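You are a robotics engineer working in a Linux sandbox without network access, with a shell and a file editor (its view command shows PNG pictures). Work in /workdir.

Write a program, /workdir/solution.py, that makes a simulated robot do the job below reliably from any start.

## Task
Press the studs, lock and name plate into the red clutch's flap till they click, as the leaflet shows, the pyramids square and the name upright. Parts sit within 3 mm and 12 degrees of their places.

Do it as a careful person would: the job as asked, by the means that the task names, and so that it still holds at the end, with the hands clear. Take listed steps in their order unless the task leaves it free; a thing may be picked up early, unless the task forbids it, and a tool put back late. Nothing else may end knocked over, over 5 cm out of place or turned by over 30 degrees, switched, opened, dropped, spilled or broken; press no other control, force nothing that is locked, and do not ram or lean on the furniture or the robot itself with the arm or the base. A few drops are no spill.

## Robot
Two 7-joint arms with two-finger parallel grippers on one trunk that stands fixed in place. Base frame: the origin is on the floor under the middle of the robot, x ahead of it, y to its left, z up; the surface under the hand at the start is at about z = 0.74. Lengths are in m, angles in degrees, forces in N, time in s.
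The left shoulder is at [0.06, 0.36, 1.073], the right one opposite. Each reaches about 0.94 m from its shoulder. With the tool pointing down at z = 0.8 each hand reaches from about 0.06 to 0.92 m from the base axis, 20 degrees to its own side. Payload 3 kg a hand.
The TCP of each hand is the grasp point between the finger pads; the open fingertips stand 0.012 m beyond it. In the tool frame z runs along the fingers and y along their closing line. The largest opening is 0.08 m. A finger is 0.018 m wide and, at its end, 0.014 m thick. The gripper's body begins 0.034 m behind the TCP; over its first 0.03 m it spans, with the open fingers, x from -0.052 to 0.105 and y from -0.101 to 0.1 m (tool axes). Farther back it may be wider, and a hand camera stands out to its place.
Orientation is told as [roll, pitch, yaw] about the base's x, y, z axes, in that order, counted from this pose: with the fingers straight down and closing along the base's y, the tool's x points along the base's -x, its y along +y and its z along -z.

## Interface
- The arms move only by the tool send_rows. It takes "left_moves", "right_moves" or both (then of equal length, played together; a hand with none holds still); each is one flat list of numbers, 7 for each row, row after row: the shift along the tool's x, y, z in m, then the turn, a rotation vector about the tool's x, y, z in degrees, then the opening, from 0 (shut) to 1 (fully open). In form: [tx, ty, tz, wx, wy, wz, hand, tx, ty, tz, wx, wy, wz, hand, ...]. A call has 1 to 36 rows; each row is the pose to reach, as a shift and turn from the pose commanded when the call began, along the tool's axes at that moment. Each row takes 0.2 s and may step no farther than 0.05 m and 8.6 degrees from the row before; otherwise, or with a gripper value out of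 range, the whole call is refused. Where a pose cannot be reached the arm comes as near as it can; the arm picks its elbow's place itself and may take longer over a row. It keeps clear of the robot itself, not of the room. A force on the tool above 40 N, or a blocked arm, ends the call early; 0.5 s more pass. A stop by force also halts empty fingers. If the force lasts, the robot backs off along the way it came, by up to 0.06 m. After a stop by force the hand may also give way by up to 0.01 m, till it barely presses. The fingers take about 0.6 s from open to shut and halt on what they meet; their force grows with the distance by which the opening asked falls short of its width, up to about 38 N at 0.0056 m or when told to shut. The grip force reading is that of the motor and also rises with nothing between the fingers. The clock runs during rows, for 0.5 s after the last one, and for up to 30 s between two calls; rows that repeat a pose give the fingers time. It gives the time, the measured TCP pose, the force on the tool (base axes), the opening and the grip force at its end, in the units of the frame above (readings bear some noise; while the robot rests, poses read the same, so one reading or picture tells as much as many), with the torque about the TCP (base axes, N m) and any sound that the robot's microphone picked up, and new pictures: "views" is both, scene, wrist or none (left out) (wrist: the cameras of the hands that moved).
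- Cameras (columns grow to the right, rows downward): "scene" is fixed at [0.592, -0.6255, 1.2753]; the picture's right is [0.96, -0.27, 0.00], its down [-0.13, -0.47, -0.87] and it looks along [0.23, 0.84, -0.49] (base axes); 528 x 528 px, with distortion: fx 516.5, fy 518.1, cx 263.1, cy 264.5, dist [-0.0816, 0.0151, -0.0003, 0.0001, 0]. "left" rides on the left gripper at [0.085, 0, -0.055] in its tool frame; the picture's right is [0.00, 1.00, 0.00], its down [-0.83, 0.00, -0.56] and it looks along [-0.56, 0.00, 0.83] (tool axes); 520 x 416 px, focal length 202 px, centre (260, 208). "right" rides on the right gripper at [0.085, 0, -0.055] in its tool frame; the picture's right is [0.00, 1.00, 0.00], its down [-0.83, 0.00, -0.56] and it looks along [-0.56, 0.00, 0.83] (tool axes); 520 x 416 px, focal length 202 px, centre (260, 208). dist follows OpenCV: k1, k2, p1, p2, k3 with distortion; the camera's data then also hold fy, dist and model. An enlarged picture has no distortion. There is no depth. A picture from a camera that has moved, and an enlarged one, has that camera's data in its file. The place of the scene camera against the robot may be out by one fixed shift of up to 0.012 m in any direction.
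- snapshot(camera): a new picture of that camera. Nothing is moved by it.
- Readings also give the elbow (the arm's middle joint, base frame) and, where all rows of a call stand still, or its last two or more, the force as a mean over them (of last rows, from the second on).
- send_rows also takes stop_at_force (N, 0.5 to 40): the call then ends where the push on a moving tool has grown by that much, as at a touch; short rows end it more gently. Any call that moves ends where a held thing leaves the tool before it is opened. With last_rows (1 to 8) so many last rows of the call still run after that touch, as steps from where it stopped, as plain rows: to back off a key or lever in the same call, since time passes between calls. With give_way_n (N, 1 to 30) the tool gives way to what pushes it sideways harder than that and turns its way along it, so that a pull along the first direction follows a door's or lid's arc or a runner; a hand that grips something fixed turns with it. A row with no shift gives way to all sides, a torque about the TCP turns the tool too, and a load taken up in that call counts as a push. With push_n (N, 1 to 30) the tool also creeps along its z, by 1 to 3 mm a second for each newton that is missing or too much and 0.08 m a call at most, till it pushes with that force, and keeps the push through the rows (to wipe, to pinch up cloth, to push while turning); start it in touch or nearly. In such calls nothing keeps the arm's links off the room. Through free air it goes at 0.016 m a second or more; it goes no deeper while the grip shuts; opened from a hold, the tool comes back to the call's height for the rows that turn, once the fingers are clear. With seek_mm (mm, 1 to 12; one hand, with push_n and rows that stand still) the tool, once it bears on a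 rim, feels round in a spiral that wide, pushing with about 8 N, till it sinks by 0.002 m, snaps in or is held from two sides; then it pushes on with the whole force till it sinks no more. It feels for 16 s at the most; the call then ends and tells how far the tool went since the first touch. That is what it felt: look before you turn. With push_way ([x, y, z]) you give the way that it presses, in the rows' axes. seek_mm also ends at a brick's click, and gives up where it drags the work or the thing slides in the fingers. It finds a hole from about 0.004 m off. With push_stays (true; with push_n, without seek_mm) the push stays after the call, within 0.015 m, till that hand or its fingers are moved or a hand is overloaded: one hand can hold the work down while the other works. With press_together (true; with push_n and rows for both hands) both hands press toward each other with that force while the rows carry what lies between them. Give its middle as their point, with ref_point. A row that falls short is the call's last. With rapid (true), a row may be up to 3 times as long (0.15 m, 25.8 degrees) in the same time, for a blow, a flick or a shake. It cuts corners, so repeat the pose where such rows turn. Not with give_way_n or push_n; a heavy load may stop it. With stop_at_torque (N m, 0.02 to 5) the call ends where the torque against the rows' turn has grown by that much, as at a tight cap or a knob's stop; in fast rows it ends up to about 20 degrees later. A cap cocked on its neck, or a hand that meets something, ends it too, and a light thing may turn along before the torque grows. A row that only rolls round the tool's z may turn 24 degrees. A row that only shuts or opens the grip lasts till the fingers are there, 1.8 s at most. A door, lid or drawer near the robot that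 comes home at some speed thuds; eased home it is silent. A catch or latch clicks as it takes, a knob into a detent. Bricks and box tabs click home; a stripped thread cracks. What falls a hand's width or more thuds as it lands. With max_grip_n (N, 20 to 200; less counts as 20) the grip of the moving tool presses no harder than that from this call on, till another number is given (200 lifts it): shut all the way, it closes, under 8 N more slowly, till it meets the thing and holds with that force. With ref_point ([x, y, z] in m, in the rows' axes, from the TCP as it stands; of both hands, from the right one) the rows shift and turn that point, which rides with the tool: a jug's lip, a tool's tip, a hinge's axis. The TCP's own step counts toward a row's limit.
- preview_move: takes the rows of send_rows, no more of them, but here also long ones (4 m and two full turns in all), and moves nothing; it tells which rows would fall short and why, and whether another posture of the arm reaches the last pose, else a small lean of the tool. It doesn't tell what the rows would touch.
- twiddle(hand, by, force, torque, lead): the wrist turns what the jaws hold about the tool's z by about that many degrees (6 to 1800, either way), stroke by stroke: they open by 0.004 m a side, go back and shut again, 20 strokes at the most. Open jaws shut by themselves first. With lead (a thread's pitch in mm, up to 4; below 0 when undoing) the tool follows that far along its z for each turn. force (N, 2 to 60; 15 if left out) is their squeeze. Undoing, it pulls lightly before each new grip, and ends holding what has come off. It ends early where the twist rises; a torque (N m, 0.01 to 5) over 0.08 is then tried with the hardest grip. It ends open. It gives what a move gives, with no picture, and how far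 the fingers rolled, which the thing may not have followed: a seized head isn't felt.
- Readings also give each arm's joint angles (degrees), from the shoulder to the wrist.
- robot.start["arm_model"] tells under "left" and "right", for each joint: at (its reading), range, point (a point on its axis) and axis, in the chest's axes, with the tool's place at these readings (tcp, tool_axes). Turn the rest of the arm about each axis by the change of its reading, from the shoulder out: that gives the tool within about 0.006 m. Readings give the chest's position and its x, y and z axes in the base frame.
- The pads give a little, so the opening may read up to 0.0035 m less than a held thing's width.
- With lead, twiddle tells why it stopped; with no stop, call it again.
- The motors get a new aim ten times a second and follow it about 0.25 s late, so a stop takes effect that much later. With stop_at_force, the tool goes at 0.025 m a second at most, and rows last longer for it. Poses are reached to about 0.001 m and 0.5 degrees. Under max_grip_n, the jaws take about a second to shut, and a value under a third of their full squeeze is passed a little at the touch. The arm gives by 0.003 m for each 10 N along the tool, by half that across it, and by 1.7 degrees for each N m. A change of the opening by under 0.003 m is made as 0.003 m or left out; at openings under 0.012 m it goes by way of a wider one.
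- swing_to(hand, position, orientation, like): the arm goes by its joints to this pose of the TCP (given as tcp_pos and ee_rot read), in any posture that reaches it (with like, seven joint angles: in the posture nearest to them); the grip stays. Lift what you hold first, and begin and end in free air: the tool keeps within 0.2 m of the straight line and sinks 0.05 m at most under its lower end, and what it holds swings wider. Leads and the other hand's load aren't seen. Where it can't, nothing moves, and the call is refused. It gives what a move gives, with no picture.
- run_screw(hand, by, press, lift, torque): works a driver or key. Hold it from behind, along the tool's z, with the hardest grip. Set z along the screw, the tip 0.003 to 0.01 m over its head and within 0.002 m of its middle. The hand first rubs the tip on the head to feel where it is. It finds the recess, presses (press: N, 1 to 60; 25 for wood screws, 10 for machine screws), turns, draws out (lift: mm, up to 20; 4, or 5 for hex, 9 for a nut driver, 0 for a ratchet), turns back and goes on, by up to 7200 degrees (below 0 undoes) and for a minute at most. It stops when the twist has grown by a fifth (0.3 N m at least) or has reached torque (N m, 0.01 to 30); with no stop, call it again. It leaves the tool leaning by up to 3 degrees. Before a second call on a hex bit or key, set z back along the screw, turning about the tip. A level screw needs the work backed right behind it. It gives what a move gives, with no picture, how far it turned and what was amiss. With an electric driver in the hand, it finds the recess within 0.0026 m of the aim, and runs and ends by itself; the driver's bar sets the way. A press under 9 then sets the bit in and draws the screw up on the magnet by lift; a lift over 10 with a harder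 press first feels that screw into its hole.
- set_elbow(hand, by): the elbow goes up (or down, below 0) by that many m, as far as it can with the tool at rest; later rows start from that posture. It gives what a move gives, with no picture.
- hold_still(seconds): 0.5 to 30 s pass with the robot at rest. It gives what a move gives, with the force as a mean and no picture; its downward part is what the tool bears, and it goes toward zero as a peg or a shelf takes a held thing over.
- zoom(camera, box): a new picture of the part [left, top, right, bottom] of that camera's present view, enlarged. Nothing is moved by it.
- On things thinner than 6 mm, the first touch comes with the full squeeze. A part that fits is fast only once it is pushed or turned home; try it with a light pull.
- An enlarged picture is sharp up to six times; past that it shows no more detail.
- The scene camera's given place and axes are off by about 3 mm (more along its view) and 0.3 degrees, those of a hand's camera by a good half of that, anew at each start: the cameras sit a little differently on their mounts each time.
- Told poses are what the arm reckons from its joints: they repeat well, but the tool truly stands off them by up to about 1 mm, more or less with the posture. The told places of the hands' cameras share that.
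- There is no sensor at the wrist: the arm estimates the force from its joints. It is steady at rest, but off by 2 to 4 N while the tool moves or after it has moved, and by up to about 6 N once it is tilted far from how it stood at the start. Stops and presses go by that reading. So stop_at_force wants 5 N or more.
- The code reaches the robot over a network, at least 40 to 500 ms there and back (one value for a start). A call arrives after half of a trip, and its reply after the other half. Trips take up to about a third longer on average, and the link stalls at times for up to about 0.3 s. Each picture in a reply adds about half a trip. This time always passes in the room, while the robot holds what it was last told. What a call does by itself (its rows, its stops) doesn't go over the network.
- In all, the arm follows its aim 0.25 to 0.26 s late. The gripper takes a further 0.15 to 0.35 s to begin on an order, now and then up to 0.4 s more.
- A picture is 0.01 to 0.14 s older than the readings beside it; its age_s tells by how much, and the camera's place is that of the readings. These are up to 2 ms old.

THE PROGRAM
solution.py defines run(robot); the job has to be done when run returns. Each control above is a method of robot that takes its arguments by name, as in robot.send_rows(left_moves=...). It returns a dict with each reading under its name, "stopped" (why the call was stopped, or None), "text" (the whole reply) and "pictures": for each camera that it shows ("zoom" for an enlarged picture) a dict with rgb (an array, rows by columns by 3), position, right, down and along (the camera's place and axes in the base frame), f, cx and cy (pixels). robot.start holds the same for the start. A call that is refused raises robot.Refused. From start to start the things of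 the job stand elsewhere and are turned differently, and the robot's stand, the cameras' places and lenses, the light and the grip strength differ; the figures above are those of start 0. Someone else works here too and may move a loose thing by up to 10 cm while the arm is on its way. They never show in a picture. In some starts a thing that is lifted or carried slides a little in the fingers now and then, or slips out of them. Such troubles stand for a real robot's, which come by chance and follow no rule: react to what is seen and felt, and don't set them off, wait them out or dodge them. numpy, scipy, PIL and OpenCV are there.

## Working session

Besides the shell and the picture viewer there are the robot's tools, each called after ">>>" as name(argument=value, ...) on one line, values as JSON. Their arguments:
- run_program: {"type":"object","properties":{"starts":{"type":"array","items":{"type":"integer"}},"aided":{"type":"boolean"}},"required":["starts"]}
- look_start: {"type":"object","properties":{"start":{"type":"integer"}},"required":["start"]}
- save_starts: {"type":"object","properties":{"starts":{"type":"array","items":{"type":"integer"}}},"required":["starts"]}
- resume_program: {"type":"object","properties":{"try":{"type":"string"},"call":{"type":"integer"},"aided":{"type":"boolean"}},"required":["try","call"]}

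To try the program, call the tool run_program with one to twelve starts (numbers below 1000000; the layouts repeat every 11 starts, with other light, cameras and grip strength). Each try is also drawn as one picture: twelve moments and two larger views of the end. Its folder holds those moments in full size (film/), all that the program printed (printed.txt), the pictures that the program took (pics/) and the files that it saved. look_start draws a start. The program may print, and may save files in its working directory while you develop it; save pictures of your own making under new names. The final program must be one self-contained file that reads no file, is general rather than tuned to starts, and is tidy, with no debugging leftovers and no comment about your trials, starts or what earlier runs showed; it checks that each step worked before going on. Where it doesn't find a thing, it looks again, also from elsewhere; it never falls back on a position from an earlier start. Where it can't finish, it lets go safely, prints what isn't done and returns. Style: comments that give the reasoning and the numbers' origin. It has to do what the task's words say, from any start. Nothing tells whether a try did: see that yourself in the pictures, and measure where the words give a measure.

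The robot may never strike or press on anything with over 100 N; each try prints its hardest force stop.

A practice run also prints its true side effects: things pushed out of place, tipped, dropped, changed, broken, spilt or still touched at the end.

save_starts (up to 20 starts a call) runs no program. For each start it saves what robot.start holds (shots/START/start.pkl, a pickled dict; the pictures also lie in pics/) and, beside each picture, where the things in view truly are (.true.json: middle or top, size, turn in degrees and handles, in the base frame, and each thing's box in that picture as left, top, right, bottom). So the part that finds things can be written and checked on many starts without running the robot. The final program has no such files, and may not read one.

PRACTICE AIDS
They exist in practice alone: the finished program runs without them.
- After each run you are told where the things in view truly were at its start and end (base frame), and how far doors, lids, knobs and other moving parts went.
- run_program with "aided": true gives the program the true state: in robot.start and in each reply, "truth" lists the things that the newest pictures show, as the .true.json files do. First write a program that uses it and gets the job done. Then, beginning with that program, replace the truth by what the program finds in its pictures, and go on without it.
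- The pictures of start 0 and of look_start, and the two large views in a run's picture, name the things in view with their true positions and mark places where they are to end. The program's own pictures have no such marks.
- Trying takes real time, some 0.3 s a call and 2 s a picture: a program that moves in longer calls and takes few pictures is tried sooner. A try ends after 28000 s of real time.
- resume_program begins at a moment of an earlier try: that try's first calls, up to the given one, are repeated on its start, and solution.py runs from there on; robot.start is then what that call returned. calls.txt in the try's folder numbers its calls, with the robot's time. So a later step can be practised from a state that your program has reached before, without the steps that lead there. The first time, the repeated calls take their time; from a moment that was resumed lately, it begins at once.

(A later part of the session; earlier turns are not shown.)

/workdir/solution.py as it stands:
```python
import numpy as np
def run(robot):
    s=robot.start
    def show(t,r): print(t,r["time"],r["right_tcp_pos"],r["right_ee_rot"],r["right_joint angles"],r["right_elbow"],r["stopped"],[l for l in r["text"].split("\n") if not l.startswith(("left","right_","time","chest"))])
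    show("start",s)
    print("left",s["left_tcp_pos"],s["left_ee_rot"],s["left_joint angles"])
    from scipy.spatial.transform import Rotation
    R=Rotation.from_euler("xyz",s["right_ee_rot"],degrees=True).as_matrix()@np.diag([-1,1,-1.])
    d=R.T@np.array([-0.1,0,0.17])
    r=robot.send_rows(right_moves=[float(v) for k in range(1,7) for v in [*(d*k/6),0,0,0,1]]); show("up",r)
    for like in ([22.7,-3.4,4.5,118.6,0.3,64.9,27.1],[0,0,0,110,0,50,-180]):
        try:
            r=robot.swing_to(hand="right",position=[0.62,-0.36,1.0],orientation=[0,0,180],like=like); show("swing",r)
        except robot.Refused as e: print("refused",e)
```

```bash
cd /workdir && cat p5_job.py
```

```text
# ---------------------------------------------------------------------------------- the job

CRUISE = 46 * MM    # TCP over the flap at which a carried pin clears the lock by 7 mm
HOVER = 28 * MM     # from this far over its goal a hand sees it past the fingers
PROUD = 1.2 * MM    # a part stands this high in the flap's holes till it is pressed
ENTERED = 4.8 * MM  # on the leather it would stand a whole pin high
RAILS = (0.016, 0.235)                          # the middle of the rails at either end, on the flap
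CLEARING = (-0.21, 0, -FLAP_OVER_TABLE)         # the bare table in front of the mat, on the flap
SPARE_TRIES = 14    # for each step of the leaflet; a fallen part may take four


class Job:
    def __init__(self, robot):
        self.hands = [Hand(robot, "left"), Hand(robot, "right")]
        self.flap, self.parts = None, []
        self.places = [Place(kind, level(place)) for kind in STEPS for place in kind.places]
        self.busy = None        # the part that is being handled
        self.last_seen = None   # where to look first for a missing part
        self.chance = np.random.default_rng(0)      # so that a grip that failed isn't just repeated

    def open_places(self, kind):
        return [place for place in self.places if place.kind is kind and not (place.part and place.part.home)]

    def loose(self, kind):
        return [part for part in self.parts if part.kind is kind and not (part.home or part.stuck)]

    def stand_of(self, part):
        return next((place for place in self.places if place.part is part), None)

    def blocks(self, point, reach=0.15):
        """What stands near a point, but for a part at that very point."""
        blocks = [Block(self.flap * level(np.array(each[:3]) * MM), np.array(each[3:]) * MM) for each in BOARD]
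        blocks += [part.block for part in self.parts if apart(part.pose.p, point) > 5 * MM]
        return [block for block in blocks if block.beside(point) < reach]

    # -- getting about

    def park(self, hand):
        """Back from the board and out to the hand's own side, clear of the other arm's work."""
        y = hand.side * max(0.34, hand.side * self.flap.p[1] + 0.38)
        spot = Pose(np.array([self.flap.p[0] - 0.24, y, self.flap.p[2] + 0.14]), lean(0, TILTS[0]))
        if np.linalg.norm(hand.aim.p - spot.p) > 0.02:
            hand.travel(spot, self.flap.p[2] + CRUISE)

    def bring(self, hand, pose):
        for other in self.hands:
            if other is not hand:
                self.park(other)
        hand.travel(pose, self.flap.p[2] + CRUISE)

    def view(self, point, width=None, aside=(0, 0)):
        """A picture of a point from 0.15 m over the flap, or from so far aside of that, past the
        open fingers of the nearer hand. To look back toward the robot, the hand leans less."""
        hand = min(self.hands, key=lambda hand: apart(hand.shoulder, point))
        camera = np.array([point[0] + aside[0] - 0.015, point[1] + aside[1], self.flap.p[2] + 0.145])
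        for back, tilt in itertools.product(np.arange(0, 0.3, 0.02), range(0 if aside[0] > 0 else DOWN_VIEW, -1, -8)):
            R = lean(0, tilt)
            pose = Pose(camera - back * toward(bearing(camera - hand.shoulder)) - R @ hand.mount.p, R)
            if hand.reaches(pose):
                hand.gap = FULL
                self.bring(hand, pose)
                return hand.look(point, width)
        raise Trouble(f"no hand can look at {point.round(2)}")

    # -- finding things

    def survey(self):
        """Find the clutch from high up."""
        for x, y in ((0.66, 0.25), (0.5, 0.2), (0.6, 0.45)):
            found = []
            for hand in self.hands:
                hand.gap = FULL
                hand.travel(Pose(np.array([x, hand.side * y, TABLE + 0.26]), lean(0, DOWN_VIEW)), TABLE + 0.2)
                found.append(find_clutch(hand.look(), TABLE + FLAP_OVER_TABLE))
            if any(found):
                self.flap = max(filter(None, found), key=lambda clutch: clutch[0])[1]
                return
        raise Trouble("the clutch is not to be seen")

    def find_flap(self):
        """Set the flap's pose from its holes. Its outline alone is good to about 7 mm, which
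        will do to tell that it has stayed where it was once most holes are filled."""
        free = sum(len(place.kind.pins) for place in self.places if not place.part)
        for back in (0, 0.02, -0.02):
            picture = self.view(self.flap([back, 0, 0]), 0.235)
            clutch = find_clutch(picture, self.flap.p[2])
            if clutch:
                flap, holes = fit_flap(picture, clutch[1], 0.02)
                note("flap", picture, flap=flap, holes=len(holes))  # DEV
                if len(holes) >= np.clip(free - 3, 1, 5):
                    self.set_flap(picture, flap, np.zeros(3))
                    return
                if free < 5 and apart(clutch[1].p, self.flap.p) < 10 * MM:
                    return
                self.flap = clutch[1]
        raise Trouble("the flap's holes are not to be seen")

    def set_flap(self, picture, flap, spot):
        """Pictures tell heights poorly, so the height stays; what counts is the line of sight
        to a spot on the flap. The parts in it go along."""
        seen = flap(spot)
        self.flap = flap.moved(picture.on_level(picture.project(seen), self.flap.p[2]) - seen)
        for place in self.places:
            if place.part:
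                place.part.pose = self.flap * place.on_flap.moved((0 if place.part.home else PROUD) * UP)

    def touch_flap(self):
        """Each arm errs in height by up to 1 mm and the table's height is known only roughly: too
        much for a 5 mm shoulder. So each hand touches the flap, between the rows of holes."""
        heights = {}
        for hand in self.hands:
            R = lean(self.flap.yaw, TILTS[0])
            spot = Pose(self.flap([-0.015, hand.side * 0.07, 0]) - R @ TOE, R)
            hand.gap = 0.02
            self.bring(hand, spot.moved(12 * MM * UP))
            if not hand.feel(spot.moved(-16 * MM * UP), TOUCH):
                raise Trouble("the flap is not where it was seen")
            heights[hand] = hand.tool(TOE)[2]
            hand.glide(hand.aim.moved(12 * MM * UP))
        note("heights", seen=self.flap.p[2] * 1000, felt=np.array(list(heights.values())) * 1000)  # DEV
        self.flap.p[2] = np.mean(list(heights.values()))
        for hand, height in heights.items():
            hand.correct((self.flap.p[2] - height) * UP)

    def missing(self, kind):
        return sum(part.kind is kind for part in self.parts) < len(kind.places)

    def find_loose_parts(self):
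        self.parts = [part for part in self.parts if self.stand_of(part)]
        for shift in (0, 0.05, -0.03):
            for end in (1, -1):
                picture = self.view(self.flap([RAILS[0], end * (RAILS[1] + shift), -FLAP_OVER_RAIL]), 0.235)
                for part in find_parts(picture, self.flap.p[2] - FLAP_OVER_RAIL):
                    if all(apart(part.pose.p, known.pose.p) > 10 * MM for known in self.parts):
                        self.parts.append(part)
                note("rails", picture, count=len(self.parts))  # DEV
            if not any(map(self.missing, STEPS)):
                return

    def search(self, kind):
        """Look for a missing part where it was last seen, then all over the mat and the table."""
        tour = self.flap(grid((0.04, -0.2), (0, 0.27, -0.27), [0]))
        first, checked = tour[0] if self.last_seen is None else self.last_seen, []
        for spot in [first, *sorted(tour, key=lambda spot: apart(spot, first))]:
            picture = self.view(spot)
            points = find_strays(picture, kind, self.parts, self.blocks(spot, 1))
            note("search", picture, kind=kind, points=np.array(points) * 1000)  # DEV
            for point in sorted(points, key=lambda point: apart(point, first)):
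                if apart(point, spot) < 0.22 and all(apart(point, other) > 12 * MM for other in checked):
                    checked.append(point)
                    if self.examine(kind, point):
                        return True
        return False

    def examine(self, kind, point):
        """Look at a point from above and from three sides; if the part lies there, take note of it."""
        pictures = [self.view(point, 0.12)]
        points = find_strays(pictures[0], kind, self.parts, self.blocks(point))
        note("top", pictures[0], kind=kind, points=np.array(points) * 1000)  # DEV
        points = [each for each in points if apart(each, point) < 25 * MM]
        if not points:
            return False
        point = min(points, key=lambda each: apart(each, point))
        along = 0.115 if point[0] < self.flap.p[0] - 0.12 else -0.115
        for aside in ((0, 0.115), (along, 0), (0, -0.115)):
            pictures.append(self.view(point, 0.12, aside))
            note("side", pictures[-1])  # DEV
        point = triangulate(pictures, kind, point, self.parts, self.blocks(point))
        pose, fit = fit_lying(pictures, kind, point, self.blocks(point, 0.08))
        note("lying", pictures[-1], kind=kind, part=pose, point=point * 1000, tilt=angle(pose.R[:, 2], UP), fit=fit)  # DEV
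        if fit < PRESENT:
            return False
        self.parts.append(Part(kind, pose, stray=True))
        for place in self.open_places(kind):
            seat = self.flap * place.on_flap
            square = not kind.repeat or abs(wrap(pose.yaw - seat.yaw, kind.repeat)) < 20
            if not place.part and square and np.linalg.norm(pose.p - seat.p) < 3.5 * MM and angle(pose.R[:, 2], UP) < 1:
                place.part = self.parts[-1] = Part(kind, seat.moved(PROUD * UP))
        return True

    # -- one carry

    def take(self, part, leg):
        """Grip a part where it is."""
        hand, kind = leg.hand, part.kind
        self.busy, self.last_seen = part, part.pose.p
        hand.gap = leg.width + WIDE
        self.bring(hand, (part.pose * leg.grip).moved(HOVER * UP))
        picture = hand.look(part.pose.p, 0.1)
        seen, fit = fit_near(picture, kind, part.pose, yaw=0 if self.stand_of(part) else 10)
        note("take", picture, kind=kind, part=seen, was=part.pose, fit=fit)  # DEV
        if fit > PRESENT and part.stray:    # its height is unsure too: shift it across the line of sight
            ray = part.pose.p - picture.camera.p
            part.pose = seen.moved(ray * (ray @ (part.pose.p - seen.p)) / (ray @ ray))
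        elif fit > PRESENT:
            part.pose = seen
        elif not part.stray:    # a lying part may show poorly from one side
            raise Trouble(f"the {kind.name} is not where it was")
        if leg.play < WIDE:
            hand.grip(leg.width + leg.play)
        hand.feel(part.pose * leg.grip, 2 * TOUCH, 4 * MM)
        if not hand.at(part.pose * leg.grip):
            raise Trouble(f"the fingers met something on the way to the {kind.name}")
        hand.clicked = False
        hand.grip(0)
        # The pads give by 1.3 mm. A part on its way to the table may turn between them.
        note("gripped", hand.look(hand.tool.p, 0.1), kind=kind, part=part.pose, opening=hand.opening * 1000, width=leg.width * 1000)  # DEV
        if (abs(hand.opening + 1.3 * MM - leg.width) > 2 * MM) if leg.place else hand.opening < 3 * MM:
            raise Trouble(f"the fingers did not close on the {kind.name}")

    def lift(self, part, hand):
        """Draw the gripped part straight out; the fingers have centred it between them."""
        if self.stand_of(part):
            self.stand_of(part).part = None
        hand.load = hand.tool.inverse() * part.pose
        hand.load.p[1] -= hand.load(CORE)[1]
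        hand.aim = Pose(hand.tool.p, hand.aim.R)
        hand.glide(hand.aim.moved(12 * MM * UP), pace=6 * MM)

    def give(self, part, leg):
        """Set the held part's pins into the holes of the leg's place."""
        hand, kind, place = leg.hand, part.kind, leg.place

        def tool_at(rise):
            seat = self.flap * place.on_flap
            R = lean(seat.yaw + leg.heading, leg.tilt)
            return Pose(seat.p + rise * UP - R @ hand.load.p, R)

        def height():
            return hand.tool(hand.load.p)[2] - self.flap.p[2]

        for back in (-6 * MM, 0, 6 * MM):     # so that the part doesn't hide its holes
            self.bring(hand, tool_at(HOVER + 2 * MM).moved(-(kind.half[0] + back) * toward(self.flap.yaw + leg.heading)))
            picture = hand.look(hand.tool(hand.load.p + [0.01, 0, 0]), 0.12)
            flap, holes = fit_flap(picture, self.flap, 10 * MM)     # each press may shift the loose clutch
            note("give", picture, kind=kind, part=Pose(hand.tool(hand.load.p), flap.R), flap=flap, holes=len(holes), held=hand.load.p)  # DEV
            if not holes:
                continue
            self.set_flap(picture, flap, place.on_flap.p)
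            hand.glide(tool_at(PIN + 3 * MM), pace=10 * MM)
            hand.feel(tool_at(-3 * MM), TOUCH)
            note("touch", at=(hand.tool(hand.load.p) - self.flap(place.on_flap.p)) * 1000, stopped=bool(hand.stopped))  # DEV
            if height() > 2.5 * PROUD:      # a pin that only rubs in its hole goes on at a second touch
                hand.feel(tool_at(-3 * MM), TOUCH)
                note("touch2", at=(hand.tool(hand.load.p) - self.flap(place.on_flap.p)) * 1000, stopped=bool(hand.stopped))  # DEV
            if height() > ENTERED:
                hand.send([hand.aim] * 5, push_n=9, push_way=[float(v) for v in hand.aim.R.T @ -UP], seek_mm=4)
                hand.aim = hand.tool
                note("seek", at=(hand.tool(hand.load.p) - self.flap(place.on_flap.p)) * 1000)  # DEV
            if height() < ENTERED or hand.clicked:
                hand.load, place.part = None, part
                part.pose, part.stray = self.flap * place.on_flap.moved(PROUD * UP), False
                return
        raise Trouble(f"the {kind.name} did not find its hole")

    def press(self, place, hand):
        """The stretched arm is stiffer along itself than upward, so a press straight down would
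        also shove the clutch away: aim a little toward the shoulder. Each new press is firmer."""
        way = -UP - 0.05 * toward(bearing(hand.tool.p - hand.shoulder))
        before = hand.tool.p  # DEV
        hand.feel(hand.aim.moved(30 * MM * way), min(34, place.kind.press + 5 * place.presses), 2.5 * MM)
        note("press", moved=(hand.tool.p - before) * 1000, click=hand.clicked, force=True)  # DEV
        place.part.home, place.presses, self.last_seen = hand.clicked, place.presses + 1, place.part.pose.p
        if not hand.clicked:    # it may stand askew beside its hole
            raise Trouble(f"the {place.kind.name} did not click")

    def let_go(self, hand, play=NARROW):
        """Open by little, as the neighbours are close, and rise with no load on the part."""
        hand.aim, hand.load = hand.tool, None
        hand.grip(min(FULL, hand.opening + 1.3 * MM + play))
        hand.glide(hand.aim.moved(12 * MM * UP), pace=6 * MM)

    def lay_down(self, part, hand, tilt):
        """Put the held part on the table. Turned sideways, the arm allows the hand every lean."""
        spot = self.flap(CLEARING)
        R = lean(bearing(spot - hand.shoulder) + 70 * hand.side, tilt)
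        lowest = (np.vstack([hand_points(0.02), hand.load(part.kind.points)]) @ R[2]).min()
        down = Pose(spot - R @ hand.load(CORE) * [1, 1, 0] - lowest * UP, R)
        self.bring(hand, down.moved(10 * MM * UP))
        hand.feel(down.moved(-8 * MM * UP), TOUCH)
        note("laid", at=(hand.tool.p - down.p) * 1000, stopped=bool(hand.stopped))  # DEV
        self.let_go(hand, 14 * MM)
        self.last_seen = spot

    def forget(self):
        """The part that was being handled has to be found anew."""
        if self.busy and not self.busy.home:
            if self.stand_of(self.busy):
                self.stand_of(self.busy).part = None
            self.parts.remove(self.busy)
        self.busy = None

    # -- the steps

    def carry(self, kind):
        """Bring one part of a kind home, or else to where that can be done from."""
        part, legs = Planner(self, kind).next_route()
        if not all(legs):
            part.stuck = True
            print(f"The fingers can't get at the {kind.name} at {part.pose.p.round(3)}.")
            return
        for leg in legs:
            note("LEG", kind=kind, hand=leg.hand.name, out=leg.hand.outward(part.pose * leg.grip), grip=leg.grip.p * 1000, off=angle((part.pose * leg.grip).R[:, 2], -UP), play=leg.play * 1000, tilt=float(leg.tilt), give=leg.heading, to=leg.place and leg.place.on_flap.p[:2] * 1000, cost=leg.cost)  # DEV
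            self.take(part, leg)
            if not leg.place:
                self.lift(part, leg.hand)
                self.lay_down(part, leg.hand, leg.tilt)
                self.forget()
                return
            if leg.place.part is not part:
                self.lift(part, leg.hand)
                self.give(part, leg)
            if leg is legs[-1]:
                self.press(leg.place, leg.hand)
            self.let_go(leg.hand)
        self.busy = None

    def free_hands(self):
        """After trouble: put down what is still carried, open, and rise."""
        for hand in self.hands:
            hand.aim = hand.tool
            if hand.load:
                self.lay_down(self.busy, hand, TILTS[0])
            elif hand.gap == 0:
                self.last_seen = hand.tool.p
                self.let_go(hand, SNUG)
        self.forget()

    def take_stock(self):
        """After trouble: see whether the clutch, and the rails with it, are where they were."""
        before = self.flap
        try:
            self.find_flap()
        except Trouble:
            height = self.flap.p[2]
            self.survey()
            self.flap.p[2] = height
            self.find_flap()
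        if apart(before.p, self.flap.p) > 8 * MM:
            self.find_loose_parts()

    def complete(self, kind):
        """One step of the leaflet."""
        upset = False
        for _ in range(len(kind.places) + SPARE_TRIES):
            try:
                if upset:
                    self.free_hands()
                    self.take_stock()
                    upset = False
                if not self.open_places(kind):
                    return
                if self.missing(kind) and not self.search(kind):
                    print(f"A {kind.name} is nowhere to be seen.")
                if not self.loose(kind) or any(place.presses > 4 for place in self.open_places(kind)):
                    break
                self.carry(kind)
            except Trouble as trouble:
                print(f"Trying again, as {trouble}.")
                note("trouble", text=True, what=str(trouble))  # DEV
                upset = True
        raise Trouble(f"not every {kind.name} has clicked home")

    def inspect(self):
        """The task allows 3 mm and 12 degrees."""
        picture = self.view(self.flap.p, 0.235)
        seats = [self.flap * place.on_flap for place in self.places]
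        fits = [fit_near(picture, place.kind, seat, 6 * MM, 20) for place, seat in zip(self.places, seats)]
        shift = np.median([pose.p - seat.p for (pose, _), seat in zip(fits, seats)], axis=0)
        note("end", picture, off=np.array([apart(pose.p, seat.p + shift) for (pose, _), seat in zip(fits, seats)]) * 1000, yaw=np.array([wrap(pose.yaw - seat.yaw) for (pose, _), seat in zip(fits, seats)]))  # DEV
        for place, seat, (pose, fit) in zip(self.places, seats, fits):
            if fit < PRESENT or apart(pose.p, seat.p + shift) > 3 * MM or abs(wrap(pose.yaw - seat.yaw)) > 12:
                print(f"The {place.kind.name} at {seat.p[:2].round(3)} clicked, but doesn't look right.")

    def prepare(self):
        for _ in range(3):
            try:
                self.survey()
                for hand in self.hands:
                    hand.calibrate()
                self.find_flap()
                self.touch_flap()
                self.find_loose_parts()
                return
            except Trouble as trouble:
                print(f"Trying again, as {trouble}.")
        raise Trouble("the clutch could not be measured")

    def work(self):
        self.prepare()
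        for kind in STEPS:
            self.complete(kind)
        self.inspect()

    def finish(self):
        if self.flap:
            self.free_hands()
            for hand in self.hands:
                self.park(hand)


def run(robot):
    robot = watched(robot)  # DEV
    job = Job(robot)
    for stage in (job.work, job.finish):
        try:
            stage()
        except Trouble as trouble:
            print(f"Stopped, as {trouble}.")
    left = [f"{len(job.open_places(kind))} x {kind.name}" for kind in STEPS if job.open_places(kind)]
    print("Not done: " + ", ".join(left) + "." if left else "All parts have clicked home.")
    robot.save()  # DEV
```

```bash
cd /workdir && cat devtail.py exp10.py lg.sh t12.py; sed -n 95,125p p2_vision.py
```

```text
# ---- development logging
import pickle
np.set_printoptions(precision=1, suppress=True, linewidth=220)
LOG, WATCH, TEXT = [], [], []


def say(*a):
    TEXT.append(" ".join(str(x) for x in a))
    open("log.txt", "a").write(TEXT[-1] + "\n")


class watched:
    def __init__(s, robot):
        s.robot, s.start, s.Refused, s.truth, s.calls, s.last, s.shot = robot, robot.start, robot.Refused, [], 0, robot.start, None
        WATCH[:] = [s]

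    def __getattr__(s, name):
        def call(**kw):
            r = getattr(s.robot, name)(**kw)
            s.calls += 1
            if r.get("pictures"):
                s.truth = r.get("truth", [])
                s.shot = list(r["pictures"].values())[0]
            if "time" in r and name not in ("zoom", "snapshot"):
                s.last = r
                open("q.txt", "a").write(f"{s.calls} {name} " + " | ".join(f"{r[h + '_tcp_pos']} {r[h + '_ee_rot']} {r[h + '_joint angles']}" for h in ("left", "right")) + "\n")
                extra = [l for l in r["text"].split("\n") if not l.startswith(("left_", "right_", "time", "chest", "left joints", "right joints", "stops so far"))
                         and "changed by as much as was asked" not in l and l != "heard: snap"]
                if extra:
                    say(f"   [{s.calls}] {r['time']}", extra)
            return r
        return call

    def save(s):
        pickle.dump(LOG, open("log.pkl", "wb"))


def note(tag, picture=None, **kw):
    w = WATCH[0]
    out, rec = [], dict(tag=tag, call=w.calls, time=w.last["time"])
    for k, v in kw.items():
        if k == "text":
            continue
        if k == "force":
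            out.append(f"F={w.last['left_contact_force']},{w.last['right_contact_force']}")
            continue
        if isinstance(v, Kind):
            v = v.name
        if isinstance(v, Pose):
            rec[k] = (v.p, v.R)
            out.append(f"{k}={v.p * 1000}/{wrap(v.yaw):.1f}")
            continue
        rec[k] = v
        out.append(f"{k}={v * 1000 if k == 'held' else round(float(v), 2) if isinstance(v, float) else v}".replace("\n", ""))
    if picture is not None:
        shot = {k: v for k, v in w.shot.items() if k != "rgb"}
        shot["jpg"] = cv2.imencode(".jpg", w.shot["rgb"][..., ::-1], [cv2.IMWRITE_JPEG_QUALITY, 97, cv2.IMWRITE_JPEG_SAMPLING_FACTOR, cv2.IMWRITE_JPEG_SAMPLING_FACTOR_444])[1]
        mount = picture.tool.inverse() * picture.camera
        rec.update(shot=shot, tool=(picture.tool.p, picture.tool.R), mount=(mount.p, mount.R), opening=picture.opening, truth=w.truth)
        if "part" in kw and w.truth:
            T = [t for t in w.truth if t["name"] == kw["kind"].name]
            if T:
                t = min(T, key=lambda t: np.linalg.norm(np.array(t["centre"]) - kw["part"].p))
                base = np.array([*t["centre"][:2], t["foot_top_z"][0] + PIN])
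                if t["tilt"] > 10:
                    base = np.array(t["centre"]) - kw["part"].R[:, 2] * (kw["kind"].height - PIN) / 2
                out.append(f"TRUE-part={(base - kw['part'].p) * 1000} yaw {t['yaw']} tilt {t['tilt']}")
        if "flap" in kw and w.truth:
            for t in w.truth:
                if t["name"] == "box clutch":
                    out.append(f"TRUE-flap={(np.array([t['centre'][0] + .009, t['centre'][1], t['foot_top_z'][1]]) - kw['flap'].p) * 1000} yaw {t['yaw']}")
    LOG.append(rec)
    rec["q"] = [w.last[h + "_joint angles"] for h in ("left", "right")]
    say(f"[{w.calls}] {w.last['time']} {tag}", *out)


# practice only: let go of each part once, somewhere on its way, to exercise the recovery
import os, re
NUMBER = int(re.findall(r"start(\d+)", os.getcwd())[-1])
RNG = np.random.default_rng(NUMBER)
ONLY = [[CONE], [NAME, LOCK], [DOME], [PYRAMID]][NUMBER % 4] if NUMBER < 200 else STEPS
_give, _lay = Job.give, Job.lay_down


def give(self, part, leg):
    hand = leg.hand
    if not getattr(part, "born", False) and part in FIRST:
        FIRST.remove(part)
        top = Pose(np.r_[hand.aim.p[:2], self.flap.p[2] + CRUISE], hand.aim.R)
        f = RNG.choice([0, 0.03, 0.1, 0.3, 0.6, 0.9]) if NUMBER < 8 else RNG.random() ** 1.5
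        goal = self.flap(leg.place.on_flap.p + [0, 0, CRUISE])
        hand.glide(top)
        if f:
            hand.glide(top.moved(f * (goal - top.p) + [*RNG.normal(size=2) * 0.003, 0]))
        note("DROP", kind=part.kind, f=float(f), at=hand.tool.p * 1000)
        hand.gap = hand.opening + 0.008
        hand.send([hand.aim])
        hand.gap = 0
        hand.send([hand.aim])
    return _give(self, part, leg)


def work(self):
    self.prepare()
    FIRST[:] = [part for part in self.parts if NUMBER < 200 or RNG.random() < 0.3]
    for kind in ONLY:
        try:
            self.complete(kind)
        except Trouble as t:
            print("FAILED", t)
            self.free_hands()


FIRST = []
SPARE_TRIES = 24 if NUMBER < 200 else SPARE_TRIES
Job.give, Job.work = give, work
#!/bin/bash
# lg.sh run from to [pattern]
awk -v a=$2 -v b=$3 '{match($0,/\[[0-9]+\]/); n=substr($0,RSTART+1,RLENGTH-2)+0; if(n>=a&&n<=b)print}' /workdir/runs/$1/log.txt | grep -v " side" | grep -E "${4:-.}" | sed -E 's/point=\[[^]]*\]//; s/ F=.*//; s/kind=//; s/ +/ /g' | cut -c1-${W:-210}
import sys
from tools import *
run=sys.argv[1]; a,b=int(sys.argv[2]),int(sys.argv[3]); tags=sys.argv[4].split(',') if len(sys.argv)>4 else None
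L=[r for r in logs(run) if 'shot' in r and a<=r['call']<=b and (not tags or r['tag'] in tags)]
mont([label(r['shot']['rgb'],f"{r['call']} {r['tag']}") for r in L],min(4,len(L)),'v/m.png',0.9 if len(L)<=8 else 0.7)
    edges = np.array([np.linspace([FINGER_SIDE, side * a[0], a[1]], [FINGER_SIDE, side * b[0], b[1]], 12)
                      * MM + [0, side * picture.opening / 2, 0] for side, a, b in FINGER_EDGES])
    ends = picture.project(picture.tool(edges[:, [0, -1]]))
    along = ends[:, 1] - ends[:, 0]
    right = (along[:, ::-1] * [-1, 1] / np.linalg.norm(along, axis=1)[:, None])[:, None]
    across = np.array([0.3, 0.3, 0.9])[:, None, None, None] * MM * picture.scale(picture.tool.p) * right

    def score(shift):
        pixels = picture.project(picture.tool(edges - shift))
        return (picture.sample(grey, pixels + across) - picture.sample(grey, pixels - across)).mean()

    return climb(score, [6 * MM] * 3, [13] * 3)


def find_clutch(picture, z):
    """The largest red patch as (area, pose), x across the clutch; None if there is none."""
    best = None
    for blob in blobs(cv2.morphologyEx(picture.mask("red"), cv2.MORPH_OPEN, disc(5))):
        plan = picture.on_level(blob[:, 0] + 0.5, z)[:, :2].astype(np.float32)
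        area = cv2.contourArea(plan)
        # A third of the clutch is more than any red drawing on the leaflet.
        if area > CLUTCH[0] * CLUTCH[1] / 3 and (best is None or area > best[0]):
            middle, (a, b), slant = cv2.minAreaRect(plan)
            best = area, level([*middle, z], wrap(slant + 90 * (a > b), 180))
    return best


def find_holes(picture, z):
    """Pixels of the dark round spots of a hole's size that have leather all round them."""
    red = picture.rgb[..., 0]
    width = HOLE * picture.scale(np.array([*picture.tool.p[:2], z]))
```

```bash
cd /workdir && cat p[1-9]_*.py devtail.py exp10.py > solution.py && python3 -m py_compile solution.py
```

```text
(no output)
```

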